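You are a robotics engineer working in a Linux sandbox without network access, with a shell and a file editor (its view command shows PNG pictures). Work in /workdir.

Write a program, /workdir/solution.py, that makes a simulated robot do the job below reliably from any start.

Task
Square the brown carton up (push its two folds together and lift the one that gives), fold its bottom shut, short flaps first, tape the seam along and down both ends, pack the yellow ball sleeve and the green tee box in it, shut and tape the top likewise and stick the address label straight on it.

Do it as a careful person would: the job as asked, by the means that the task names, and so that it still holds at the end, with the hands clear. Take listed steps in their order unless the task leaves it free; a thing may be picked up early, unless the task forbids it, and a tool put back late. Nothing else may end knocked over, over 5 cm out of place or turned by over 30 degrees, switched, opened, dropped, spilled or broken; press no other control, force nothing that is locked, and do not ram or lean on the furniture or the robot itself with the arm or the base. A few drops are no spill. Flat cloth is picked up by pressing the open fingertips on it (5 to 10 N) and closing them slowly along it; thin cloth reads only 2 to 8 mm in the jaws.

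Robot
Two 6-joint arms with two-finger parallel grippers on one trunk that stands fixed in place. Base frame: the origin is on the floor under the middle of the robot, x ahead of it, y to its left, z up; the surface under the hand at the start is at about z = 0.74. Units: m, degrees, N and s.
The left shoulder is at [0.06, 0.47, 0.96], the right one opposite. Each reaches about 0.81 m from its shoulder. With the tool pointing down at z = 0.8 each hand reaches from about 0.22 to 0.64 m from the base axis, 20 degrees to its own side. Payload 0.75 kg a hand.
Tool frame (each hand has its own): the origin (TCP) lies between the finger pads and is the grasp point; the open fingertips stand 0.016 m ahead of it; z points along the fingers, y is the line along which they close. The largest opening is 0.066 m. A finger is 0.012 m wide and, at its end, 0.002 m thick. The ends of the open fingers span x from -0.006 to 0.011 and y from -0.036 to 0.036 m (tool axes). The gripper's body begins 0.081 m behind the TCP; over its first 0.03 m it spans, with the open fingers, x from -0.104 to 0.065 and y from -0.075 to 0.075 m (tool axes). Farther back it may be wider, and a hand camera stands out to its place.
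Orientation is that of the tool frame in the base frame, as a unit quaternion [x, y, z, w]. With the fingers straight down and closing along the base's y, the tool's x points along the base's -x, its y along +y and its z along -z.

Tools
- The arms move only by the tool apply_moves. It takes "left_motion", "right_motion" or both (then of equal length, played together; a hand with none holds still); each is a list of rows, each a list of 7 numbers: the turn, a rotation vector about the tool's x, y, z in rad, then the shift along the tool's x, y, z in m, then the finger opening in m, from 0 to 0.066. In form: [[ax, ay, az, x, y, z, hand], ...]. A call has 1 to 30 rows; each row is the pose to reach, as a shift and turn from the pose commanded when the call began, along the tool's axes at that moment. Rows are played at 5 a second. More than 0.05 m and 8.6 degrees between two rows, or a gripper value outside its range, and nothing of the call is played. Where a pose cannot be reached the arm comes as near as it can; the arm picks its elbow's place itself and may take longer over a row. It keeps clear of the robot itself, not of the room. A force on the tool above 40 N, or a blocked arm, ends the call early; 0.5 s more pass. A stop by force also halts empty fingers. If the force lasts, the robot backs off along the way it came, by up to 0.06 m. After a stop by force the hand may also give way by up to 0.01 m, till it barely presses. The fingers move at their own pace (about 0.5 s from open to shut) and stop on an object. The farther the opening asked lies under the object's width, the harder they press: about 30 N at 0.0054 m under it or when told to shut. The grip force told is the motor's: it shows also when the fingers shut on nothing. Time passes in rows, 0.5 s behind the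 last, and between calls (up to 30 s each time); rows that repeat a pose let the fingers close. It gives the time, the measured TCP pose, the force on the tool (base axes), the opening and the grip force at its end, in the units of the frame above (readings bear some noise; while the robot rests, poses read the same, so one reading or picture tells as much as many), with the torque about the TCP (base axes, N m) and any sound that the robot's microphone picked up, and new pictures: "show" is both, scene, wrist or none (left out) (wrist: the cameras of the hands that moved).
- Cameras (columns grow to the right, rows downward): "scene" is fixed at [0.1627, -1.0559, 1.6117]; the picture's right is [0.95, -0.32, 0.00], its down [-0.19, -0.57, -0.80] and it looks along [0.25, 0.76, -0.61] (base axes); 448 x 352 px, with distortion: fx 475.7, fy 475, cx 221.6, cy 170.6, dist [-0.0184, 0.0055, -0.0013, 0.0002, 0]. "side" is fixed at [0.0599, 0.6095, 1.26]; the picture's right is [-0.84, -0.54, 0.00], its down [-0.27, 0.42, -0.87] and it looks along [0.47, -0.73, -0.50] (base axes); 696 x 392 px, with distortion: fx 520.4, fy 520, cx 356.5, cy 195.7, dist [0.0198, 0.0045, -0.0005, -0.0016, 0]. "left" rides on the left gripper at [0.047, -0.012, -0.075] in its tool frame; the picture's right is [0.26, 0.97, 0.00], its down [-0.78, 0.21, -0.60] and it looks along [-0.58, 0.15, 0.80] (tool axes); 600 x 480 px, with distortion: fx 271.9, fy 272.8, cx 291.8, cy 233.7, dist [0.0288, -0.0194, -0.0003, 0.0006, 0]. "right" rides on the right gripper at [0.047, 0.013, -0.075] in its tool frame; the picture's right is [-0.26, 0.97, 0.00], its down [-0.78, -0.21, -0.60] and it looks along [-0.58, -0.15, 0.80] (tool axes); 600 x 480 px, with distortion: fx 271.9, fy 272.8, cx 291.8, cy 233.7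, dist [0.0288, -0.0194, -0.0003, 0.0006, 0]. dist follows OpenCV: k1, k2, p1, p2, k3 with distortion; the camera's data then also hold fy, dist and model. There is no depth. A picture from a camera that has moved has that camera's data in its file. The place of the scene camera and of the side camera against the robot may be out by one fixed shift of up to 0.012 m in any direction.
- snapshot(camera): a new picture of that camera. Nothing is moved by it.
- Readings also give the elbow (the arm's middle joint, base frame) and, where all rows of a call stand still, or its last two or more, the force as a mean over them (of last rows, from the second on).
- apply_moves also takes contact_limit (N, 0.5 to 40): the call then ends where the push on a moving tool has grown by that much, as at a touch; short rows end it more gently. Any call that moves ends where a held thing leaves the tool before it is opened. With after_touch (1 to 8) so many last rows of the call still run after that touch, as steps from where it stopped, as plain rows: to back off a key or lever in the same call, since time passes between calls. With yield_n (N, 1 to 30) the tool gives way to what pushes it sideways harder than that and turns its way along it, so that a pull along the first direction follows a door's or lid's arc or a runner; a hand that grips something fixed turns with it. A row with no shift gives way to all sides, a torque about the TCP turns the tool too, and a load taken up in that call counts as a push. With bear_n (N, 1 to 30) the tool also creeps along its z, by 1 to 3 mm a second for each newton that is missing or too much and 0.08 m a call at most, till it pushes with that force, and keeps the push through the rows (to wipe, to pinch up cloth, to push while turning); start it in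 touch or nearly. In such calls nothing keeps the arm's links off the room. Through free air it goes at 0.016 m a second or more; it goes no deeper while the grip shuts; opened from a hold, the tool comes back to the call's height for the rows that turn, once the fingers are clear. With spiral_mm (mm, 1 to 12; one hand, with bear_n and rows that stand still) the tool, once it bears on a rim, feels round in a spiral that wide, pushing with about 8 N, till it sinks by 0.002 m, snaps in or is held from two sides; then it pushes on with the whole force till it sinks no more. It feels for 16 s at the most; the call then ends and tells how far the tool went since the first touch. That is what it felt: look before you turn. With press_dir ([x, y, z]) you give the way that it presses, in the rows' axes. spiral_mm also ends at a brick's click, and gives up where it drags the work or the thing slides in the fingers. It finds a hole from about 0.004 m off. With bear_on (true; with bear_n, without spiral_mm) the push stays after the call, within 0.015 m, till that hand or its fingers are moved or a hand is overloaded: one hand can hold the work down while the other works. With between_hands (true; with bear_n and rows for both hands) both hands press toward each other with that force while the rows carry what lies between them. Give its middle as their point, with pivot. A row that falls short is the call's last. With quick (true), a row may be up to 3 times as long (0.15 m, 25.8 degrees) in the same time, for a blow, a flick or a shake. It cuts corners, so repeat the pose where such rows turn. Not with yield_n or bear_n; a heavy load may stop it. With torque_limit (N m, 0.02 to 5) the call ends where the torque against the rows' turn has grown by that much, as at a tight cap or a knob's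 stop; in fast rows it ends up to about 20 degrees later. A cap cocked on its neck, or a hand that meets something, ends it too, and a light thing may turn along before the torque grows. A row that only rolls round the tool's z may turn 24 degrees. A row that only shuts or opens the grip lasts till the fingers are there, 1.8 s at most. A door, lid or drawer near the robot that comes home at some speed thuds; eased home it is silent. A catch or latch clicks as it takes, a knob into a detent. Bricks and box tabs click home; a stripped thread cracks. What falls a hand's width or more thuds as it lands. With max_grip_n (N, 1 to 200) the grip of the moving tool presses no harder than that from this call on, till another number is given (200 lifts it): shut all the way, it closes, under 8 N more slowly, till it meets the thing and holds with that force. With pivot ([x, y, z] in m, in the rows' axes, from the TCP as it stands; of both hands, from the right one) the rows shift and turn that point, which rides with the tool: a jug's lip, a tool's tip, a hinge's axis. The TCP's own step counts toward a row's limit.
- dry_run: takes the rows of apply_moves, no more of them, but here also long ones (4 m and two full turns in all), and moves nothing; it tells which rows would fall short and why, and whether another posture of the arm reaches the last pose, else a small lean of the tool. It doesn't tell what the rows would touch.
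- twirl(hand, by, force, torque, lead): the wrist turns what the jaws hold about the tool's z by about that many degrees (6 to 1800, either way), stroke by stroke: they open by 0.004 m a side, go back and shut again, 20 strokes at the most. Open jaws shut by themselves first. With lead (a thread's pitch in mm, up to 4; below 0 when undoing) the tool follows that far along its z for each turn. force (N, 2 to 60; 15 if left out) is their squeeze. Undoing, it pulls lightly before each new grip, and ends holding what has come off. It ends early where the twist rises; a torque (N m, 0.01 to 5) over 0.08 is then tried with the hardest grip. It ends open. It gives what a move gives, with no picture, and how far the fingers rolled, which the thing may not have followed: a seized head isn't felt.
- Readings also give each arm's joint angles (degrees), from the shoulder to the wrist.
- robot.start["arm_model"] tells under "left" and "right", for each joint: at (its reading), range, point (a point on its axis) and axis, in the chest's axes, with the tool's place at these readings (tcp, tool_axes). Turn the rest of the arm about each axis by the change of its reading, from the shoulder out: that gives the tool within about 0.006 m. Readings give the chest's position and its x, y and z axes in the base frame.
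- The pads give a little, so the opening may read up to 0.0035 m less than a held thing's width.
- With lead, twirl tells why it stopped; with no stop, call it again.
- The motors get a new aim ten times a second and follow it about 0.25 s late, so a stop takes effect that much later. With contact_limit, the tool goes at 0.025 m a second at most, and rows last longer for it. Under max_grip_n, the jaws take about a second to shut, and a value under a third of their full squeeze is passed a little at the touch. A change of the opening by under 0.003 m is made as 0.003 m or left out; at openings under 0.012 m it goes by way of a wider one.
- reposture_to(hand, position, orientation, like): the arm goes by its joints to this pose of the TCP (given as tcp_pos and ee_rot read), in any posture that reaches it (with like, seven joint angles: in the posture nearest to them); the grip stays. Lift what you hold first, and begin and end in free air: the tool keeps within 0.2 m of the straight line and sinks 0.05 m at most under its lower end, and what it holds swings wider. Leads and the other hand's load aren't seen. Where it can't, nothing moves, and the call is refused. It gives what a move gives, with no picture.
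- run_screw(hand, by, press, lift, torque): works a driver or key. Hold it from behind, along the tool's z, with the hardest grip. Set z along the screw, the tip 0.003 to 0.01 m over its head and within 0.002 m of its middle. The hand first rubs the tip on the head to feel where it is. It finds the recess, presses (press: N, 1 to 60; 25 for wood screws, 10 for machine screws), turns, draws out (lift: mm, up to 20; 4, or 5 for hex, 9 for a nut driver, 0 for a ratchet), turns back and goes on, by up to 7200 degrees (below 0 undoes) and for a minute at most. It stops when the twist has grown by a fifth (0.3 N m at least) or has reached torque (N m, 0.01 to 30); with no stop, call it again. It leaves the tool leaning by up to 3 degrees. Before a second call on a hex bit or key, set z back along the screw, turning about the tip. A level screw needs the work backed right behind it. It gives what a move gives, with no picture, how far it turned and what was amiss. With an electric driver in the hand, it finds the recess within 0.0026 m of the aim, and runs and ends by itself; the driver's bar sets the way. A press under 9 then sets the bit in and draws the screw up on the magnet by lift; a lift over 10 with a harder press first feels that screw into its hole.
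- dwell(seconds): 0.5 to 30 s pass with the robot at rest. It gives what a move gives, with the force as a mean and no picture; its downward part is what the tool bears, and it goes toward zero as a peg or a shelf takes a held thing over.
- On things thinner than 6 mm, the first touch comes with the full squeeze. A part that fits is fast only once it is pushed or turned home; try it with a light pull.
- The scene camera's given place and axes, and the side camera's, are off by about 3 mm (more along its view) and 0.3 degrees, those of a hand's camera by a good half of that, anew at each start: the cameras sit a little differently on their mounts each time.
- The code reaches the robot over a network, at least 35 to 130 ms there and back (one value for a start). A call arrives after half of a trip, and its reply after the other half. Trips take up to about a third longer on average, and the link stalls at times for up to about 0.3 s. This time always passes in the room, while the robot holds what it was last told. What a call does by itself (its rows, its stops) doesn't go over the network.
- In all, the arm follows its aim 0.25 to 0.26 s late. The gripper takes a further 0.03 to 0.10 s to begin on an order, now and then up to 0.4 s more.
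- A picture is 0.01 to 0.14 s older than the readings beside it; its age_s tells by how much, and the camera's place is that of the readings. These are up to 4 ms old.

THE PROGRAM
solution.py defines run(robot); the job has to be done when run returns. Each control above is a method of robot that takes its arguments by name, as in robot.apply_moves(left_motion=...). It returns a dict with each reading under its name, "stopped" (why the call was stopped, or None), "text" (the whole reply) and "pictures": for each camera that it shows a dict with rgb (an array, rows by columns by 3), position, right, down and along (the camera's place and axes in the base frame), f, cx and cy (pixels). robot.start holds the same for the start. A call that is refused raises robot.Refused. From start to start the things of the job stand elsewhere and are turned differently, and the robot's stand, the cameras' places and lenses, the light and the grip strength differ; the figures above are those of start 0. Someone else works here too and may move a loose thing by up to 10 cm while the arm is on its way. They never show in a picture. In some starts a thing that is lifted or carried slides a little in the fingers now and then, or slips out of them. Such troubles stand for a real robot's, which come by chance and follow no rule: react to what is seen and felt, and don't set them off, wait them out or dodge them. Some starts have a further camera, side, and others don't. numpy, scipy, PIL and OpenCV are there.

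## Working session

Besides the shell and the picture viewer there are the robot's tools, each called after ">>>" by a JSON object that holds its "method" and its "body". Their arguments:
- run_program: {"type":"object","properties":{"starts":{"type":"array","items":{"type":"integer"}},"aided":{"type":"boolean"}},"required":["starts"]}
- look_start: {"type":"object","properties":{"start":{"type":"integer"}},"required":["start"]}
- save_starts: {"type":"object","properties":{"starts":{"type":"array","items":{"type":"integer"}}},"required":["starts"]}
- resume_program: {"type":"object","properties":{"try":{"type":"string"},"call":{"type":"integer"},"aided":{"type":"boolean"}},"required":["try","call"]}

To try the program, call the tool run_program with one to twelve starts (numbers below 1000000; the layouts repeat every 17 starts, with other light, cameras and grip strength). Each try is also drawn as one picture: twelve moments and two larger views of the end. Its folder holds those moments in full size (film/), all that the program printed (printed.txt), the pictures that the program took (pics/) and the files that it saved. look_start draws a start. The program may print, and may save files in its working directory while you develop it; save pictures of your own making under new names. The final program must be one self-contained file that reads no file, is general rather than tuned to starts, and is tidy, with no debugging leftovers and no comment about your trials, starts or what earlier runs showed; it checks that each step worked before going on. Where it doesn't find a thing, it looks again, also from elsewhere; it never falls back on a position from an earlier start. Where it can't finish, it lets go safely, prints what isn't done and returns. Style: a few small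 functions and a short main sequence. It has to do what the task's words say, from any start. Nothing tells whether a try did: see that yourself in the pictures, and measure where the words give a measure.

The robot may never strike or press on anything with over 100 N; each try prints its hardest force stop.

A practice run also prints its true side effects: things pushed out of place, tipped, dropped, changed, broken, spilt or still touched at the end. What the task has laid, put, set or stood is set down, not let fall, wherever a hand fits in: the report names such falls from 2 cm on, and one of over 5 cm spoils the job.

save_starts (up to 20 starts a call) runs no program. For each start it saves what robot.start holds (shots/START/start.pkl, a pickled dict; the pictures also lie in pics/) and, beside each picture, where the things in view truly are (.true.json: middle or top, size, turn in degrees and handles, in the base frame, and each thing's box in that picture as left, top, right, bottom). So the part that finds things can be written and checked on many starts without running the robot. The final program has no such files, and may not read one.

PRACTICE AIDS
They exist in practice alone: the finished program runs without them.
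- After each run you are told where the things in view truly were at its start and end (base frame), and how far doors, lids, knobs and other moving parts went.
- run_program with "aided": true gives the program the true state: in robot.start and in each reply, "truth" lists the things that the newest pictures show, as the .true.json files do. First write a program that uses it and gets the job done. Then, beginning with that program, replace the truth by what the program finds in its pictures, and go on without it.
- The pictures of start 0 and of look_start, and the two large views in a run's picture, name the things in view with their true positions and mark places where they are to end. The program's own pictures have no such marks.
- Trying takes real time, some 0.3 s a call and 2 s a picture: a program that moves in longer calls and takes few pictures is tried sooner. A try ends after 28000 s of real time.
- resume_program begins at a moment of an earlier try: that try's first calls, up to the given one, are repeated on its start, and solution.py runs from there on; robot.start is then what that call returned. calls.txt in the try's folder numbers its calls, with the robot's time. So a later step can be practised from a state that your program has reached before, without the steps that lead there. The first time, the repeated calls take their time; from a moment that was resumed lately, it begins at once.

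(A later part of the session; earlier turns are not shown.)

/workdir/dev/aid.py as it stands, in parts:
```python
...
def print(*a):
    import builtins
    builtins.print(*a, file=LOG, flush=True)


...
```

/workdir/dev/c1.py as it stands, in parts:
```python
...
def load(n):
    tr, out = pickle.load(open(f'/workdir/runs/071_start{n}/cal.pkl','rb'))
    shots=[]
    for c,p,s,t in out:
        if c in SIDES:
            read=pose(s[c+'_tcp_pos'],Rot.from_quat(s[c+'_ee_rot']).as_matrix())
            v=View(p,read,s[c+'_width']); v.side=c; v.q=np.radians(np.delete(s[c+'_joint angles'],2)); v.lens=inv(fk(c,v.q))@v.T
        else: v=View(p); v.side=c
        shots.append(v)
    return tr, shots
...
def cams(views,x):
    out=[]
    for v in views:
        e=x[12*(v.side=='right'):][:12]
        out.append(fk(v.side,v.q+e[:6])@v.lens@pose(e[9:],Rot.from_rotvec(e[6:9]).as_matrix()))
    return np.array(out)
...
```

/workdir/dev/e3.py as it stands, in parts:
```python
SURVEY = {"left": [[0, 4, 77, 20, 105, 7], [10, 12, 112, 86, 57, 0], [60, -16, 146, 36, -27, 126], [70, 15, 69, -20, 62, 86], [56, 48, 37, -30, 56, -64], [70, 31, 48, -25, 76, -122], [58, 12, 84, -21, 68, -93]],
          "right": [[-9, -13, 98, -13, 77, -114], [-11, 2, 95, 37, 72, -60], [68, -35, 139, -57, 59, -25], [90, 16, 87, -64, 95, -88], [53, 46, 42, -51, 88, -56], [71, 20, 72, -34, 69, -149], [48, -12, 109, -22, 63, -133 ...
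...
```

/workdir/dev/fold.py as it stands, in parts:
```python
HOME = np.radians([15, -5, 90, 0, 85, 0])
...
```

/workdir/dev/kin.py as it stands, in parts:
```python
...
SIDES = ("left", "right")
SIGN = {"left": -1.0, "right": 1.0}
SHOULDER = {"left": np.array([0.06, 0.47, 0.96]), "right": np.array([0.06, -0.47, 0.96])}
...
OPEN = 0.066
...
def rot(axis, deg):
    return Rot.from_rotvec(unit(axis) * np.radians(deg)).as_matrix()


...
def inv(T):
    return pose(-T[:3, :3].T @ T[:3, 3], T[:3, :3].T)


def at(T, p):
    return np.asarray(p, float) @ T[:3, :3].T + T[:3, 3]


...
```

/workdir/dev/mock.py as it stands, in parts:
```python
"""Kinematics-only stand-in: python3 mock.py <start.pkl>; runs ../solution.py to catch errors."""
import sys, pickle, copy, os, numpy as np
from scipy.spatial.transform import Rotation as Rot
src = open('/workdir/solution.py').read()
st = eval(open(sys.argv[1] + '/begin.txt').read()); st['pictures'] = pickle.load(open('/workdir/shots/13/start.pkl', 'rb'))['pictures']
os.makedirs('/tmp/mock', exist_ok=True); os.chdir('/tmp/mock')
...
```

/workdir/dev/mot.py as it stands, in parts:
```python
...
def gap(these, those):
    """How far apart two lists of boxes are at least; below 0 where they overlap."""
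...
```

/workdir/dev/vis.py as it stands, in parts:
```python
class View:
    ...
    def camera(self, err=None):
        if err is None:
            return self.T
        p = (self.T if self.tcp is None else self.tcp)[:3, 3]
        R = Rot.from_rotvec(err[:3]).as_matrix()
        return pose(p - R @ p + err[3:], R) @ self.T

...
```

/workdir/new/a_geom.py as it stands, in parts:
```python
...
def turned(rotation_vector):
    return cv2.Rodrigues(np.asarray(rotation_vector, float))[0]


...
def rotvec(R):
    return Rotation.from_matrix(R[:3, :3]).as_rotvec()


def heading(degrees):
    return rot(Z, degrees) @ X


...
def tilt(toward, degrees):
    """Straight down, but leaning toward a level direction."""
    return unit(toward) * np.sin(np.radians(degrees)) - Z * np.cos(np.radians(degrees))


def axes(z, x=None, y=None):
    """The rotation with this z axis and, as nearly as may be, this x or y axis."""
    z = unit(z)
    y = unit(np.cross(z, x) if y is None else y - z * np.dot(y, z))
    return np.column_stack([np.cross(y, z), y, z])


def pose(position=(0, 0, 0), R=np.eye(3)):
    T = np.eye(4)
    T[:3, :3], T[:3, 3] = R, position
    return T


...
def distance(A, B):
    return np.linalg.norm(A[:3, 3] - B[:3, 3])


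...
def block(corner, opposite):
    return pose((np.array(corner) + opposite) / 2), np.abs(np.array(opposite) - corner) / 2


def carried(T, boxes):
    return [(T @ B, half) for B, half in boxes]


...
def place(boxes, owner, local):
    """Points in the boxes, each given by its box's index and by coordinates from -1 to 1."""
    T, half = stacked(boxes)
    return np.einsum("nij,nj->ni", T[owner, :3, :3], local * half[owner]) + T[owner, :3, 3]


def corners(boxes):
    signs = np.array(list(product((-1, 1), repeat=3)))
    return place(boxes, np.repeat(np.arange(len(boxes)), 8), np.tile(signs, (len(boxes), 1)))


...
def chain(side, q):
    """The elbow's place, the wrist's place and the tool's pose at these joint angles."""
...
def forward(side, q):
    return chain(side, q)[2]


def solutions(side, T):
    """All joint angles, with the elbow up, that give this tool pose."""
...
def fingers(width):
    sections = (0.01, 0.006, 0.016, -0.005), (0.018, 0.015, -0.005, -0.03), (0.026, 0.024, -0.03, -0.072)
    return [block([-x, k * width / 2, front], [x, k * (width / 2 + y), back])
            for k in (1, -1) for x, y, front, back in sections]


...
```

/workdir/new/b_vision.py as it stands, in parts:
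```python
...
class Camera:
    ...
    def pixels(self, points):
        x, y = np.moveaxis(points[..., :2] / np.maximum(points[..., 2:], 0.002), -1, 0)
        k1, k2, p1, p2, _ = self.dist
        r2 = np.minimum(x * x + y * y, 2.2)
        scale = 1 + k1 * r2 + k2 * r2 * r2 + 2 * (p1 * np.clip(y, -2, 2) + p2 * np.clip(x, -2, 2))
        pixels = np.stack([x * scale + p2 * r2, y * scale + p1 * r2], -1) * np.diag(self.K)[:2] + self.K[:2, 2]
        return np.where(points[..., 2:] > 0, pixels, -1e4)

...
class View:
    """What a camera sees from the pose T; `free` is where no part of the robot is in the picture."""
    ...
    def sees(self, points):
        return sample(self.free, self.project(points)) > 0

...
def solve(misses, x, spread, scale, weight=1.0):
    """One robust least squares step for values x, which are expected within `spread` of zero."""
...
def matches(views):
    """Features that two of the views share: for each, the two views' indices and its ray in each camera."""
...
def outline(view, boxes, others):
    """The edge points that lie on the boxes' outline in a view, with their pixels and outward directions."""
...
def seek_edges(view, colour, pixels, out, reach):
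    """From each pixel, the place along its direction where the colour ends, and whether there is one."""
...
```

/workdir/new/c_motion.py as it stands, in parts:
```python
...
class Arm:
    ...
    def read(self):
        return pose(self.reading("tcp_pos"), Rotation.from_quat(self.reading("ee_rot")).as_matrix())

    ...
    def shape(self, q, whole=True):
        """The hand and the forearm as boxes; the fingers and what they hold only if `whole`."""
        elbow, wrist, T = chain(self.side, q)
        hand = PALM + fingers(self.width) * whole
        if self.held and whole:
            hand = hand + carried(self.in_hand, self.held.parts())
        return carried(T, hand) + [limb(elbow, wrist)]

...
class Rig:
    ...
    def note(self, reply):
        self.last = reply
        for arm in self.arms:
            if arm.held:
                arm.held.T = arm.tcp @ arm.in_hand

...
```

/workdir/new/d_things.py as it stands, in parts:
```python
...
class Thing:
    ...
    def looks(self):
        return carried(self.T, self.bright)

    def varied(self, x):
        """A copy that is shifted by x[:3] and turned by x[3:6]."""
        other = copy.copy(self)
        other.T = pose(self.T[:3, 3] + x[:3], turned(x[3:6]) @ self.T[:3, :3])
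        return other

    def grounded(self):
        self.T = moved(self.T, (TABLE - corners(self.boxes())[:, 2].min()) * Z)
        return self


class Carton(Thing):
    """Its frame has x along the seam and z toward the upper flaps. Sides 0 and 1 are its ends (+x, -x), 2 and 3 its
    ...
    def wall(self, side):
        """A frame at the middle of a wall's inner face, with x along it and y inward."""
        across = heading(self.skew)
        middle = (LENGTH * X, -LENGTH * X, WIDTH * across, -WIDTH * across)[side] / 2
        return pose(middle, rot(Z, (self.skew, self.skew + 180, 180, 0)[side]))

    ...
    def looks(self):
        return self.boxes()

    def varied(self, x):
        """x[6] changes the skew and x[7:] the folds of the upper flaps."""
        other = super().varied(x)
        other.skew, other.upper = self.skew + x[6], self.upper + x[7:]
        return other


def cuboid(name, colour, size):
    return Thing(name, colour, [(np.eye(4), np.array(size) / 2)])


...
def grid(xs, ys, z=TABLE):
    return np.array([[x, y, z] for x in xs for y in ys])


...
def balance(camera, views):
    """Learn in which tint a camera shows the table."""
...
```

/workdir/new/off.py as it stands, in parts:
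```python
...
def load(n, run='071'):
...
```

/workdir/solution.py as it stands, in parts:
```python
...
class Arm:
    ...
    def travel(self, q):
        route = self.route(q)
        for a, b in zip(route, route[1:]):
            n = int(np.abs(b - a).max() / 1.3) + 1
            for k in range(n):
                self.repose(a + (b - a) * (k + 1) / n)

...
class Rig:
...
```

```bash
cd /workdir/new; cat > t2.py <<'EOF'
exec(open('off.py').read())
def grav(side,q):
    def work(q):
        e,w,T=chain(side,q); return 9.8*(1.1*e[2]+0.9*w[2]+0.9*(T[2,3]-0.09*T[2,2]))
    return np.array([(work(q)-work(q+1e-4*u))/1e-4 for u in np.eye(6)])
def picT(p): return pose(p['position'],axes(p['along'],x=p['right']))
DATA={}
for n in (13,5,16,2):
    rig,shots,truth=load(n); out=pickle.load(open(f'/workdir/runs/071_start{n}/cal.pkl','rb'))[1]
    keep=[k for k,(v,q) in enumerate(shots) if q is not None]
    V=[shots[k][0] for k in keep]; Q=[shots[k][1] for k in keep]; P=[picT(out[k][1]) for k in keep]
    DATA[n]=([v.camera.name for v in V],Q,P,matches(V),[grav(v.camera.name,q) for v,q in zip(V,Q)])
pickle.dump(DATA,open('/tmp/d.pkl','wb'))
EOF
python3 t2.py; cat > t3.py <<'EOF'
exec(open('off.py').read())
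DATA=pickle.load(open('/tmp/d.pkl','rb'))
def test(n,terms):
    S,Q,P,(i,j,ri,rj),G=DATA[n]
    prev={'left':HOME,'right':HOME}; W=[]
    for s,q in zip(S,Q): W.append(np.sign(q-prev[s])); prev[s]=q
    blocks={'off':[0.045]*6,'mount':[.0018,.0018,.003,.003,.003,.003],'grav':[0,.003,.003,.01,.01,0],'way':[.003]*6,'base':[.003]*3+[.005]*3,'gain':[.01]*6,'ecc':[.005]*12,'sg':[0,0,0,.003,.003,0],'view':[.002]*48}
    sp=np.concatenate([blocks[t] for t in terms]*2); m=len(sp)//2
    idx=[S[:k].count(S[k]) for k in range(len(S))]
    def split(x):
        o={};k=0
        for t in terms: o[t]=x[k:k+len(blocks[t])]; k+=len(blocks[t])
        return o
    def poses(x):
        out=[]; E={'left':split(x[:m]),'right':split(x[m:])}
        for s,q,p,g,w,k in zip(S,Q,P,G,W,idx):
            e=E[s]; z=np.zeros(6)
            d=e['off']+e.get('grav',z)*g+e.get('way',z)*w+e.get('gain',z)*q+e.get('sg',z)*np.sign(g)
            if 'ecc' in e: d=d+e['ecc'][:6]*np.sin(q)+e['ecc'][6:]*np.cos(q)
            if 'view' in e: d=d+e['view'][6*k:6*k+6]
            T=forward(s,q+d)@inv(forward(s,q))@p@pose(e['mount'][:3],turned(e['mount'][3:]))
            if 'base' in e: T=pose(SHOULDER[s]+e['base'][:3],turned(e['base'][3:]))@pose(-SHOULDER[s])@T
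            out.append(T)
        return np.array(out)
    def misses(x):
        T=poses(x); a,b=np.einsum("nij,nj->ni",T[i,:3,:3],ri),np.einsum("nij,nj->ni",T[j,:3,:3],rj)
        base=T[j,:3,3]-T[i,:3,3]; ca,cb=np.cross(base,a),np.cross(base,b)
        return 270*(ca*b).sum(1)/np.sqrt((ca**2+cb**2).sum(1)+1e-12)
    x=np.zeros(len(sp))
    for scale in (40,20,14,10,7,5,3,2,1.5,1,1,.7,.7,.7): x=solve(misses,x,sp,scale,scale**-2)
    e=misses(x)
    return (1/(1+(e/.5)**2)).sum(),np.median(abs(e[abs(e)<3])),split(x[:m]),split(x[m:]),poses(x),e
if __name__=='__main__':
  for extra in ([],['grav'],['way'],['base'],['gain'],['ecc'],['sg'],['view']):
    print(extra)
    for n in DATA:
        sc,med,l,r,_,_=test(n,['off','mount']+extra)
        print('  ',n,'%.0f %.3f'%(sc,med),np.degrees(l['off']),np.degrees(r['off']),*([np.degrees(l[extra[0]])[:6],np.degrees(r[extra[0]])[:6]] if extra and extra[0] in('grav','way') else []))
EOF
time python3 t3.py
```

```text
[]
   13 2071 0.334 [ 1.    0.73 -1.35 -1.07 -2.37  4.33] [-1.63 -0.24 -0.45  1.77  0.92 -1.71]
   5 2953 0.252 [-0.4   0.17  0.46  2.1  -0.72  2.94] [-2.11  0.07  0.36  4.54  1.65 -2.95]
   16 2048 0.210 [ 0.46  0.08  0.21 -1.41 -0.82 -0.12] [ 0.68  0.13  0.07 -1.52 -0.99 -4.2 ]
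   2 1587 0.189 [ 0.94  0.44 -0.34 -2.05  1.47  0.75] [-0.17  0.04  0.04 -0.1   1.99  0.47]
['grav']
   13 2306 0.279 [ 1.35 -0.07 -3.05 -1.47 -3.02  5.  ] [-1.63  0.04 -1.4   1.76  0.82 -1.79] [ 0.   -0.    0.53 -0.27  0.89  0.  ] [ 0.   -0.    0.16  0.37  0.16  0.  ]
   5 3125 0.206 [-0.3   0.36 -0.12  2.09 -0.55  2.89] [-2.2  -0.83 -0.29  4.58  1.48 -3.04] [ 0.   -0.01  0.07  0.16 -0.22  0.  ] [ 0.    0.04  0.24  0.06 -0.26  0.  ]
   16 2068 0.200 [ 0.43  0.2  -0.11 -1.43 -0.83 -0.17] [ 0.65  0.25 -0.37 -1.52 -0.97 -4.21] [ 0.   -0.01  0.05  0.15  0.08  0.  ] [ 0.   -0.01  0.06 -0.06 -0.07  0.  ]
   2 1596 0.186 [ 0.95  0.35  0.14 -2.02  1.47  0.71] [-0.28  0.01 -0.17 -0.1   1.98  0.42] [ 0.    0.01 -0.1  -0.06  0.03  0.  ] [ 0.    0.    0.05 -0.08 -0.08  0.  ]
['way']
   13 2142 0.333 [ 1.25  1.44 -1.9  -1.19 -2.27  5.09] [-1.63 -0.17 -0.37  1.82  0.92 -1.84] [-0.22  0.03  0.09  0.39 -0.08  0.3 ] [ 0.01 -0.24 -0.27 -0.04 -0.11 -0.07]
   5 3081 0.218 [-0.3  -0.2   0.8   2.03 -0.82  2.8 ] [-2.21 -0.27  0.62  4.57  1.62 -3.04] [ 0.11 -0.07 -0.13 -0.11  0.   -0.08] [ 0.05 -0.07 -0.14  0.05 -0.09 -0.02]
   16 2090 0.196 [ 0.43  0.23 -0.05 -1.35 -0.77 -0.25] [ 0.54  0.27  0.   -1.52 -0.99 -4.25] [-0.02  0.01  0.04 -0.06 -0.04 -0.  ] [-0.01 -0.1  -0.05 -0.01 -0.    0.01]
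   2 1604 0.179 [ 0.93  0.42 -0.37 -2.05  1.48  0.7 ] [-0.22  0.01  0.06 -0.11  1.98  0.46] [-0.01  0.   -0.   -0.05 -0.01  0.03] [0.01 0.08 0.08 0.02 0.03 0.01]
['base']
   13 2119 0.315 [ 1.12  0.68 -1.26 -1.08 -2.36  4.51] [-1.36 -0.29 -0.5   1.77  0.9  -1.67]
   5 3094 0.220 [-0.17  0.11  0.41  2.1  -0.73  2.95] [-1.76  0.05  0.26  4.53  1.64 -2.88]
   16 2077 0.200 [ 0.38 -0.19  0.24 -1.41 -0.79 -0.17] [ 0.59  0.16  0.08 -1.52 -0.97 -4.23]
   2 1609 0.177 [ 0.87  0.36 -0.28 -2.06  1.48  0.76] [-0.24  0.1   0.07 -0.12  1.95  0.41]
['gain']
   13 2305 0.274 [ 0.28 -0.5   1.55 -1.35 -2.11  4.52] [-1.36  0.22 -1.27  1.76  0.94 -1.68]
   5 3082 0.220 [-0.33  0.01  0.45  2.11 -0.73  2.96] [-2.05 -0.51  1.36  4.58  1.43 -2.89]
   16 2073 0.196 [ 0.53  0.27  0.15 -1.39 -0.79 -0.17] [ 0.59  0.26 -0.05 -1.53 -0.97 -4.31]
   2 1614 0.171 [ 1.21  0.69 -0.57 -2.05  1.44  0.73] [-0.18  0.16  0.35 -0.06  1.8   0.64]
['ecc']
   13 2534 0.212 [ 0.47 -1.   -1.43 -1.2  -1.9   4.57] [-1.25  0.39 -0.73  1.68  0.89 -1.73]
   5 3161 0.198 [ 0.01 -0.05  0.73  2.21 -0.82  2.88] [-2.08 -0.4   1.08  4.27  1.54 -3.  ]
   16 2095 0.188 [ 0.29  0.34  0.11 -1.27 -0.91 -0.16] [ 0.68  0.22 -0.1  -1.57 -1.02 -4.23]
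   2 1625 0.162 [ 0.88  0.62 -0.36 -2.01  1.4   0.78] [-0.21  0.3   0.09 -0.14  1.85  0.41]
['sg']
   13 2287 0.274 [ 1.25  0.79 -1.39 -1.26 -2.6   4.52] [-1.87 -0.26 -0.45  1.76  0.81 -1.82]
   5 3045 0.228 [-0.45  0.25  0.37  2.05 -0.59  2.88] [-2.07  0.03  0.37  4.55  1.64 -3.  ]
   16 2059 0.204 [ 0.43  0.04  0.2  -1.43 -0.79 -0.18] [ 0.72  0.12  0.08 -1.52 -1.   -4.19]
   2 1593 0.185 [ 0.96  0.44 -0.34 -2.03  1.46  0.78] [-0.2   0.04  0.05 -0.1   2.    0.47]
['view']
   13 2658 0.171 [ 1.1   0.19 -0.66 -1.33 -2.49  4.63] [-1.33 -0.02 -0.84  1.81  1.06 -1.69]
   5 3226 0.180 [-0.27 -0.04  0.49  2.01 -0.69  2.82] [-2.25 -0.34  0.58  4.66  1.67 -3.14]
   16 2113 0.177 [ 0.45  0.11  0.07 -1.4  -0.79 -0.18] [ 0.51  0.28 -0.02 -1.54 -1.02 -4.29]
   2 1639 0.151 [ 1.01  0.5  -0.46 -2.08  1.45  0.7 ] [-0.33  0.14 -0.04 -0.04  2.05  0.42]
real	0m48.820s
user	1m25.668s
sys	0m0.667s
```

```bash
cd /workdir/new; cat > t4.py <<'EOF'
exec(open('t3.py').read().split("if __name__")[0])
GT={}
for n in (13,5,16,2):
    rig,shots,truth=load(n); out=pickle.load(open(f'/workdir/runs/071_start{n}/cal.pkl','rb'))[1]
    S,Q,P,(i,j,ri,rj),G=DATA[n]
    V=[v for v,q in shots if q is not None]; ages=[o[1]['age_s'] for o in out if o[0] in SIDES]
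    print(n,'pic-vs-read mm',np.array([distance(v.T,p)*1000 for v,p in zip(V,P)]).round(1))
    for c in rig.cameras: 
        if c.arm: balance(c,V)
    T0=test(n,['off','mount','view'])[4]
    c=Carton(); t=truth['brown carton']; c.T=pose(R=rot(Z,t['yaw']+90)@axes(-X,x=Y)); c.T[:3,3]=t['centre']-(c.T@c.wall(2))[:3,3]; c.grounded()
    things=[c]
    for t,name in ((cuboid('s',YELLOW,[.135,.046,.046]),'yellow ball sleeve'),(cuboid('t',GREEN,[.095,.05,.03]),'green tee box')):
        t.T=pose(truth[name]['centre'],rot(Z,truth[name]['yaw'])); things.append(t)
    N=len(V); sp=np.r_[np.tile([.02]*3+[.02]*3,N),np.tile([.0004,.0004,.005],3)]; x=np.zeros(len(sp))
    def poses(x): return np.array([T@pose(e[:3],turned(e[3:])) for T,e in zip(T0,x[:6*N].reshape(-1,6))])
    def th(x): return [t.varied(np.r_[e[:2],0,0,0,e[2],np.zeros(5)]).looks() for t,e in zip(things,x[6*N:].reshape(-1,3))]
    for reach in (14,8,5,3,3):
        E=[]; B=th(x)
        for k,(v,T) in enumerate(zip(V,poses(x))):
            v.T=T
            for m,t in enumerate(things):
                o,l,px,ou=outline(v,B[m],[b for mm in range(3) if mm!=m for b in B[mm]])
                if len(o):
                    f,cl=seek_edges(v,t.colour,px,ou,reach); 
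                    if cl.any(): E.append((k,m,o[cl],l[cl],f[cl],ou[cl]))
        def misses(x):
            T=poses(x); a,b=np.einsum("nij,nj->ni",T[i,:3,:3],ri),np.einsum("nij,nj->ni",T[j,:3,:3],rj)
            base=T[j,:3,3]-T[i,:3,3]; ca,cb=np.cross(base,a),np.cross(base,b)
            B=th(x)
            return np.concatenate([270*(ca*b).sum(1)/np.sqrt((ca**2+cb**2).sum(1)+1e-12)]+[0.6*((V[k].camera.pixels(at(inv(T[k]),place(B[m],o,l)))-f)*ou).sum(1) for k,m,o,l,f,ou in E])
        for _ in range(2): x=solve(misses,x,sp,max(.7,reach/4),1)
    e=misses(x); print('epi',np.median(abs(e[:len(i)][abs(e[:len(i)])<3])),'edge',np.median(abs(e[len(i):]))/.6,np.median(e[len(i):])/.6,len(e)-len(i))
    GT[n]=poses(x)
pickle.dump(GT,open('/tmp/gt.pkl','wb'))
EOF
time python3 t4.py; cat > t5.py <<'EOF'
exec(open('t3.py').read().split("if __name__")[0])
GT=pickle.load(open('/tmp/gt.pkl','rb'))
from scipy.optimize import least_squares
for n in (13,5):
    S,Q,P,_,G=DATA[n]
    for s in SIDES:
        ks=[k for k in range(len(S)) if S[k]==s]
        def res(x):
            out=[]
            for k in ks:
                F=forward(s,Q[k]+x[:6]); T=F@inv(forward(s,Q[k]))@P[k]@pose(x[6:9],turned(x[9:12]))
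                D=GT[n][k]@inv(T)@F
                out.append(np.r_[(D-F)[:3,3]*1000,np.degrees(rotvec(D@inv(F)))*5])
            return np.r_[np.concatenate(out),x[6:9]/.002,x[9:12]/.003]
        r=least_squares(res,np.zeros(12)); print(n,s,np.degrees(r.x[:6]),r.x[6:9]*1000,np.degrees(r.x[9:]))
        for k,e in zip(ks,r.fun[:-6].reshape(-1,6)): print('   ',np.degrees(Q[k]).round(),e[:3].round(1),(e[3:]/5).round(2),'g',G[k][1:5].round(1))
EOF
python3 t5.py
```

```text
13 pic-vs-read mm [0.3 1.1 0.8 0.6 1.1 0.9 0.5 0.9 0.5 0.6 1.  0.8 1.2 1.1 0.  0. ]
epi 0.17596607010714838 edge 0.3210385273281608 0.16400195556520755 3806
5 pic-vs-read mm [0.6 1.2 1.4 0.4 1.5 1.1 1.5 0.7 0.4 0.6 0.7 1.4 0.8 1.2 0.  0. ]
epi 0.18942598059862653 edge 0.2830430224297292 0.08881390566110835 3359
16 pic-vs-read mm [1.  0.8 1.2 0.7 0.8 0.7 0.8 1.5 1.  1.6 1.5 0.6 1.4 1.9 0.  0. ]
epi 0.18786224859996997 edge 0.3398604600413857 0.18088431712248185 3127
2 pic-vs-read mm [1.  1.4 1.6 0.6 1.5 1.1 0.8 0.4 0.4 1.  0.5 1.1 0.7 1.3 0.  0. ]
epi 0.19286279378729398 edge 0.2619677338501738 0.09031131311656451 3620
13 left [ 0.95  0.66 -0.61 -1.2  -2.17  5.25] [  1.26   1.57 -11.58] [-0.18 -0.06 -0.06]
    [  0.   4.  77.  20. 105.   7.] [-3.9  5.1  1.5] [ 0.25 -0.14  0.16] g [ 7.4  5.1 -0.3 -0.1]
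    [ 10.  12. 112.  86.  58.   0.] [0.6 1.4 1.5] [ 0.5  -0.29  0.74] g [ 8.2  4.8 -0.7 -0.4]
    [ 60. -16. 146.  34. -27. 128.] [-2.  -1.2  4.3] [-0.33 -0.34 -0.19] g [4.3 4.9 0.2 0.8]
    [ 70.  15.  69. -20.  62.  86.] [ 2.1 -5.7  2.8] [0.18 0.51 0.07] g [9.6 5.8 0.3 0.5]
    [ 56.  48.  37. -30.  56. -64.] [ 0.7 -2.  -2.3] [0.24 0.29 0.14] g [13.3  5.9  0.4  0.5]
    [  70.   31.   48.  -25.   76. -122.] [-0.5 -2.6 -1.9] [ 0.16  0.33 -0.08] g [11.4  5.6  0.4  0.4]
    [ 58.  12.  84. -21.  68. -93.] [-5.8  0.  -4. ] [0.26 0.04 0.06] g [9.  5.5 0.3 0.2]
    [15. -5. 90.  0. 85. -0.] [-3.4  4.7  2.7] [ 0.2   0.16 -0.01] g [ 6.3  5.4 -0.   0.2]
13 right [-1.22 -0.08 -0.4   2.21  0.89 -1.89] [ 0.5   1.29 -1.22] [-0.01 -0.1  -0.08]
    [  -9.  -13.   98.  -13.   77. -114.] [ 2.2 -3.6 -5.2] [0.11 0.44 0.25] g [5.3 5.6 0.2 0.3]
    [-11.   2.  95.  37.  72. -60.] [ 4.  -3.1 -1.9] [-0.03  1.06  0.65] g [ 7.5  5.5 -0.6  0.1]
    [ 68. -35. 139. -57.  59. -25.] [ 1.6 -1.4  3.2] [0.56 0.78 0.36] g [2.  5.5 0.7 0.1]
    [ 90.  16.  87. -64.  95. -88.] [-2.7 -4.3  5.3] [0.88 0.37 0.54] g [ 8.9  5.   0.8 -0.3]
    [ 53.  46.  42. -51.  88. -56.] [-0.2  2.3 -1.3] [0.16 0.37 0.  ] g [12.6  5.3  0.8  0.1]
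    [  71.   20.   72.  -34.   69. -149.] [-2.4 -3.5  3.2] [0.79 0.12 0.34] g [10.1  5.6  0.5  0.3]
    [  48.  -12.  109.  -22.   63. -133.] [ 1.3 -4.3 -0.7] [0.37 0.3  0.65] g [5.5 5.6 0.3 0.3]
    [15. -5. 90.  0. 85.  0.] [ 4.3 -2.7 -0.1] [-0.04  0.67  0.29] g [ 6.4  5.4 -0.   0.2]
5 left [-1.    0.33 -0.1   2.25 -0.47  2.44] [-1.1   1.93 -4.13] [-0.07 -0.02 -0.01]
    [  0.   4.  77.  20. 105.   7.] [-0.1  1.   0.5] [ 0.26 -0.03  0.06] g [ 7.4  5.1 -0.3 -0.1]
    [ 10.  12. 112.  86.  57.   0.] [ 0.8 -1.4 -0. ] [-0.03  0.37 -0.5 ] g [ 8.2  4.8 -0.7 -0.4]
    [ 60. -16. 146.  36. -27. 126.] [0.6 2.9 1.7] [-0.09  0.1  -0.18] g [4.3 4.9 0.2 0.8]
    [ 70.  15.  69. -20.  62.  86.] [-0.7 -1.7  0.8] [-0.19  0.08 -0.16] g [9.7 5.8 0.3 0.5]
    [ 56.  48.  37. -30.  56. -64.] [-1.2 -2.  -0.8] [-0.14  0.22 -0.12] g [13.3  5.9  0.4  0.5]
    [  70.   31.   48.  -25.   76. -122.] [ 0.9 -0.5  1.8] [ 0.12  0.34 -0.05] g [11.4  5.6  0.4  0.4]
    [ 58.  12.  84. -21.  68. -93.] [ 0.3  2.5 -0.8] [ 0.07  0.17 -0.18] g [9.  5.5 0.3 0.2]
    [15. -5. 90.  0. 85. -0.] [ 2.7  5.6 -0.4] [-0.35  0.16 -0.29] g [ 6.3  5.4 -0.   0.2]
5 right [-2.31  0.49 -1.06  4.76  2.16 -3.75] [ 1.25 -3.53 -2.69] [-0.4  -0.09 -0.07]
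    [  -9.  -13.   98.  -13.   77. -114.] [ 6.2 -0.5 -1.6] [0.48 0.58 0.07] g [5.3 5.6 0.2 0.3]
    [-11.   2.  95.  37.  72. -60.] [3.6 1.2 0.4] [ 0.27  1.38 -0.17] g [ 7.4  5.5 -0.6  0.1]
    [ 68. -35. 139. -57.  59. -25.] [ 2.  -3.3  0.2] [0.29 0.46 0.62] g [2.  5.5 0.7 0.1]
    [ 90.  16.  87. -64.  95. -88.] [ 0.8 -4.7  6.9] [0.17 0.18 0.97] g [ 8.9  5.   0.8 -0.3]
    [ 53.  46.  42. -51.  88. -56.] [2.3 4.4 2.1] [-0.27 -0.03  0.25] g [12.6  5.3  0.8  0.1]
    [  71.   20.   72.  -34.   69. -149.] [ 0.3 -3.1  3.4] [-0.13  0.47  0.37] g [10.2  5.6  0.5  0.3]
    [  48.  -12.  109.  -22.   63. -133.] [ 1.5 -3.7  0.3] [0.29 0.41 0.25] g [5.5 5.6 0.3 0.3]
    [15. -5. 90.  0. 85. -0.] [ 5.3 -0.2  0.2] [ 0.18  0.73 -0.2 ] g [ 6.4  5.4 -0.   0.2]
real	0m36.457s
user	0m46.282s
sys	0m0.328s
```

```bash
cd /workdir/new; cat > t5.py <<'EOF'
exec(open('t3.py').read().split("if __name__")[0])
GT=pickle.load(open('/tmp/gt.pkl','rb'))
from scipy.optimize import least_squares
blocks={'off':[0.1]*6,'mount':[.0018,.0018,.003,.003,.003,.003],'grav':[1e-9,.003,.003,.01,.01,1e-9],'way':[.003]*6,'base':[.005]*3+[.01]*3,'tilt':[.01]*2,'gain':[.01]*6,'ecc':[.005]*12,'sg':[1e-9,1e-9,1e-9,.005,.005,1e-9],'dh':[.002]*9+[.005]*9}
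def chain2(side,q,d):
    d=d.reshape(6,3)
    R = turned(SIGN[side] * q[0] * Z) @ turned(d[3])@ turned(q[1] * Y)
    elbow = SHOULDER[side] + R @ (UPPER_ARM+d[0])
    R = R @ turned(d[4])@ turned(q[2] * Y)
    wrist = elbow + R@(FOREARM * Z+d[1])
    R = R @ turned(SIGN[side] * q[3] * Z) @ turned(d[5])@ turned(q[4] * Y) @ turned(SIGN[side] * q[5] * Z)
    return pose(wrist + R@(HAND * Z+d[2]), R)
def run(n,s,terms,show=False):
    S,Q,P,_,G=DATA[n]; ks=[k for k in range(len(S)) if S[k]==s]
    sp=np.concatenate([blocks[t] for t in terms])
    def split(x):
        o={};k=0
        for t in terms: o[t]=x[k:k+len(blocks[t])]; k+=len(blocks[t])
        return o
    def res(u):
        e=split(u*sp); out=[]; prev=HOME; z=np.zeros(6)
        for k in ks:
            q,g=Q[k],G[k]; w=np.sign(q-prev); prev=q
            d=e['off']+e.get('grav',z)*g+e.get('way',z)*w+e.get('gain',z)*q+e.get('sg',z)*np.tanh(g/.1)
            if 'ecc' in e: d=d+e['ecc'][:6]*np.sin(q)+e['ecc'][6:]*np.cos(q)
            F=chain2(s,q+d,e.get('dh',np.zeros(18)))
            if 'base' in e: F=pose(SHOULDER[s]+e['base'][:3],turned(e['base'][3:]))@pose(-SHOULDER[s])@F
            if 'tilt' in e: F=pose(SHOULDER[s],turned(np.r_[e['tilt'],0]))@pose(-SHOULDER[s])@F
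            T=F@inv(forward(s,q))@P[k]@pose(e['mount'][:3],turned(e['mount'][3:]))
            D=GT[n][k]@inv(T)@F
            out.append(np.r_[(D-F)[:3,3]*1000,np.degrees(rotvec(D@inv(F)))*7])
        return np.r_[np.concatenate(out),u]
    r=least_squares(res,np.zeros(len(sp))); E=r.fun[:-len(sp)].reshape(-1,6)
    if show:
        print(n,s,{t:(np.degrees(v) if t not in('mount','base','dh') else v*1000).round(2).tolist() for t,v in split(r.x*sp).items() if t!='mount'})
    return np.sqrt((E[:,:3]**2).sum(1).mean()),np.sqrt((E[:,3:]**2).sum(1).mean())/7
if __name__=='__main__':
  for extra in ([],['tilt'],['base'],['grav'],['way'],['sg'],['gain'],['ecc'],['dh'],['base','grav'],['base','sg'],['base','way'],['base','gain'],['base','dh'],['base','ecc']):
    print('%-16s'%' '.join(extra),'  '.join('%.1f/%.2f'%run(n,s,['off','mount']+extra) for n in DATA for s in SIDES))
  for n in DATA:
    for s in SIDES: run(n,s,['off','mount','base'],True)
EOF
time python3 t5.py
```

```text
                 5.3/0.48  5.8/0.79  3.2/0.34  6.1/0.70  4.5/0.43  4.5/0.58  4.9/0.48  6.5/0.72
tilt             5.4/0.39  2.9/0.32  3.0/0.26  4.7/0.51  3.5/0.22  3.8/0.33  4.7/0.43  4.9/0.44
base             2.8/0.37  1.9/0.27  2.4/0.23  1.7/0.26  3.0/0.19  2.0/0.16  2.8/0.24  2.3/0.25
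grav             4.9/0.38  5.7/0.69  3.0/0.29  5.8/0.67  4.4/0.40  4.1/0.52  4.4/0.47  6.1/0.71
way              5.3/0.44  5.7/0.74  2.9/0.31  6.0/0.69  4.3/0.40  4.0/0.60  4.2/0.42  6.3/0.71
sg               5.3/0.35  5.9/0.68  3.0/0.31  6.2/0.65  4.6/0.41  4.4/0.54  4.9/0.46  6.5/0.69
gain             3.6/0.43  5.4/0.70  2.9/0.31  5.8/0.65  3.2/0.48  3.8/0.53  3.7/0.49  6.0/0.71
ecc              3.6/0.36  5.3/0.70  2.9/0.30  5.7/0.65  3.5/0.44  3.8/0.53  3.7/0.47  5.9/0.69
dh               4.6/0.36  5.6/0.54  2.4/0.23  5.3/0.34  4.2/0.29  3.8/0.44  2.5/0.31  5.5/0.36
base grav        2.9/0.30  1.8/0.26  2.3/0.20  1.6/0.25  2.9/0.19  1.8/0.14  2.5/0.22  2.3/0.24
base sg          2.9/0.33  1.9/0.26  2.3/0.20  1.7/0.26  2.9/0.18  2.0/0.14  2.8/0.25  2.3/0.24
base way         2.7/0.37  1.8/0.22  2.3/0.23  1.7/0.23  2.5/0.20  1.9/0.15  2.3/0.19  2.2/0.24
base gain        2.2/0.32  1.6/0.26  1.9/0.21  1.6/0.24  1.9/0.24  1.8/0.15  2.1/0.19  2.2/0.24
base dh          1.2/0.24  1.7/0.24  1.5/0.21  1.3/0.22  1.6/0.18  1.5/0.16  2.1/0.24  2.1/0.22
base ecc         2.1/0.26  1.7/0.25  2.0/0.20  1.6/0.24  2.1/0.22  1.7/0.14  2.2/0.18  2.1/0.23
13 left {'off': [0.35, 1.13, -1.42, -1.08, -2.48, 4.7], 'base': [-12.03, 2.48, 10.83, 7.07, 10.28, -0.06]}
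13 right {'off': [-0.68, 0.01, -0.75, 1.76, 0.92, -1.73], 'base': [0.03, -4.84, 2.57, 9.01, 15.91, -0.12]}
5 left {'off': [-0.57, 0.42, -0.16, 2.11, -0.57, 2.74], 'base': [0.9, 4.49, 3.83, 0.54, 3.17, 0.1]}
5 right {'off': [-1.62, 0.29, 0.17, 4.54, 1.64, -3.02], 'base': [6.82, -2.99, 6.39, 6.1, 4.91, -0.28]}
16 left {'off': [0.5, 0.28, -0.21, -1.4, -0.78, -0.16], 'base': [-4.49, 1.3, 5.2, 8.88, -7.15, -0.09]}
16 right {'off': [0.36, 0.15, 0.21, -1.49, -1.12, -4.25], 'base': [-7.23, 0.2, -0.7, 3.25, -11.71, 0.06]}
2 left {'off': [0.51, 1.04, -1.19, -2.04, 1.64, 0.54], 'base': [2.17, -0.38, 8.87, 8.28, 7.34, -0.09]}
2 right {'off': [-0.15, -0.05, 0.31, -0.12, 1.96, 0.44], 'base': [9.57, -0.41, 0.85, 9.31, 6.98, -0.03]}
real	0m25.293s
user	0m25.442s
sys	0m0.048s
```

```bash
cd /workdir/new
cat > t6.py <<'EOF'
exec(open('off.py').read())
rng=np.random.default_rng(3)
mount={s: pose([0.047, 0.0125 * SIGN[s], -0.075], axes([-0.58, -0.15 * SIGN[s], 0.80], x=[-0.26 * SIGN[s], 0.97, 0])) for s in SIDES}
rig,shots,_=load(13)
pts=grid(np.arange(.35,.65,.03),np.arange(-.35,.2,.03))
boxes=[block([0.2,-1,0.7],[1,1,0.83]),block([0.62,-0.6,0.7],[1,0.3,1.02]),block([-0.3,-0.6,0],[0.19,0.6,0.83])]
for arm in rig.arms:
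    s=arm.side; cam=next(c for c in rig.cameras if c.arm is arm); C=[]
    while len(C)<300:
        p=np.array([rng.uniform(.3,.52),-SIGN[s]*rng.uniform(-.02,.25)-.04,rng.uniform(.87,.98)])
        z=tilt(heading(SIGN[s]*90+rng.normal()*60),rng.uniform(0,75))
        T=pose(p,axes(z,x=heading(rng.uniform(0,360))+rng.normal()*Z))
        for q in solutions(s,T):
            if min((q-LOWEST).min(),(HIGHEST-q).min())<.35 or q[2]<.55 or abs(q[4])<.4 or abs(q[3])>1.6 or gap(arm.shape(q),boxes)<.03: continue
            v=View(cam,T@mount[s],[corners([b]) for b in carried(T,fingers(OPEN))])
            if v.sees(pts).mean()>.5: C.append(q)
    C=np.array(C); have=list(np.radians(SURVEY[s]))+[HOME]; new=[]
    for k in range(4):
        d=np.min([np.abs(C-h)@[1,1,1,1,1,.5] for h in have],0); have.append(C[d.argmax()]); new.append(np.degrees(have[-1]).round().astype(int).tolist())
    print(s,new,[forward(s,np.radians(q))[:3,3] for q in new])
EOF
python3 t6.py
```

```text
left [[20, 28, 100, -86, -57, -143], [50, 18, 128, 55, -48, -149], [39, 9, 132, -73, -43, 129], [70, 21, 104, 83, -37, 52]] [array([0.49, 0.13, 0.95]), array([0.45, 0.19, 0.91]), array([0.3 , 0.11, 0.93]), array([ 0.36, -0.  ,  0.97])]
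right [[66, 10, 132, 87, -63, 129], [9, 0, 141, -91, -58, 92], [55, -14, 147, 86, -23, -140], [35, 13, 101, 42, 29, 153]] [array([ 0.37, -0.21,  0.94]), array([ 0.34, -0.25,  0.94]), array([ 0.32, -0.23,  0.94]), array([ 0.46, -0.11,  0.98])]
```

```bash
cd /workdir/new; cat > build.sh <<'EOF'
#!/bin/bash
cd /workdir/new; cat [a-f]_*.py "$@" > ../solution.py; python3 -m py_compile ../solution.py
EOF
chmod +x build.sh; cat > x1.py <<'EOF'


MORE = {"left": [[20, 28, 100, -86, -57, -143], [50, 18, 128, 55, -48, -149], [39, 9, 132, -73, -43, 129], [70, 21, 104, 83, -37, 52]],
        "right": [[66, 10, 132, 87, -63, 129], [9, 0, 141, -91, -58, 92], [55, -14, 147, 86, -23, -140], [35, 13, 101, 42, 29, 153]]}


def run(robot):
    import pickle
    r = Rig(robot)
    r.furniture += [block([0.2, -1, 0.7], [1, 1, 0.83]), block([0.62, -0.6, 0.7], [1, 0.3, 1.02])]
    out = []
    def snap(c):
        shot = robot.snapshot(camera=c)
        out.append((c, dict(shot["pictures"][c]), {k: v for k, v in r.last.items() if k.startswith(SIDES)}, shot.get("truth")))
    for arm in r.arms: arm.travel(HOME)
    for arm in r.arms:
        for q in SURVEY[arm.side] + MORE[arm.side]:
            arm.travel(np.radians(q)); r.note(robot.dwell(seconds=0.8)); snap(arm.side)
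        arm.travel(HOME)
    r.note(robot.dwell(seconds=0.8))
    for c in robot.start["pictures"]: snap(c)
    pickle.dump((robot.start["truth"], out), open("cal.pkl", "wb"))
EOF
./build.sh x1.py; cat > mock0.py <<'EOF'
import pickle, numpy as np, time, os
from scipy.spatial.transform import Rotation as Rot
G={}; exec(compile(open('/workdir/solution.py').read(),'solution.py','exec'),G)
st=pickle.load(open('/workdir/shots/13/start.pkl','rb')); st.setdefault('truth',[]); os.chdir('/tmp')
class R:
    class Refused(Exception): pass
    start=st; s=dict(st); n=0
    def reposture_to(s,hand,position,orientation,like):
        s.n+=1; s.s=dict(s.s); s.s[hand+'_tcp_pos']=position; s.s[hand+'_ee_rot']=orientation; s.s[hand+'_joint angles']=like; return s.s
    def dwell(s,seconds): return s.s
    def snapshot(s,camera): return dict(pictures=st['pictures'])
r=R(); t=time.time(); G['run'](r); print(r.n,time.time()-t)
EOF
python3 mock0.py
```

```text
54 0.22359442710876465
```

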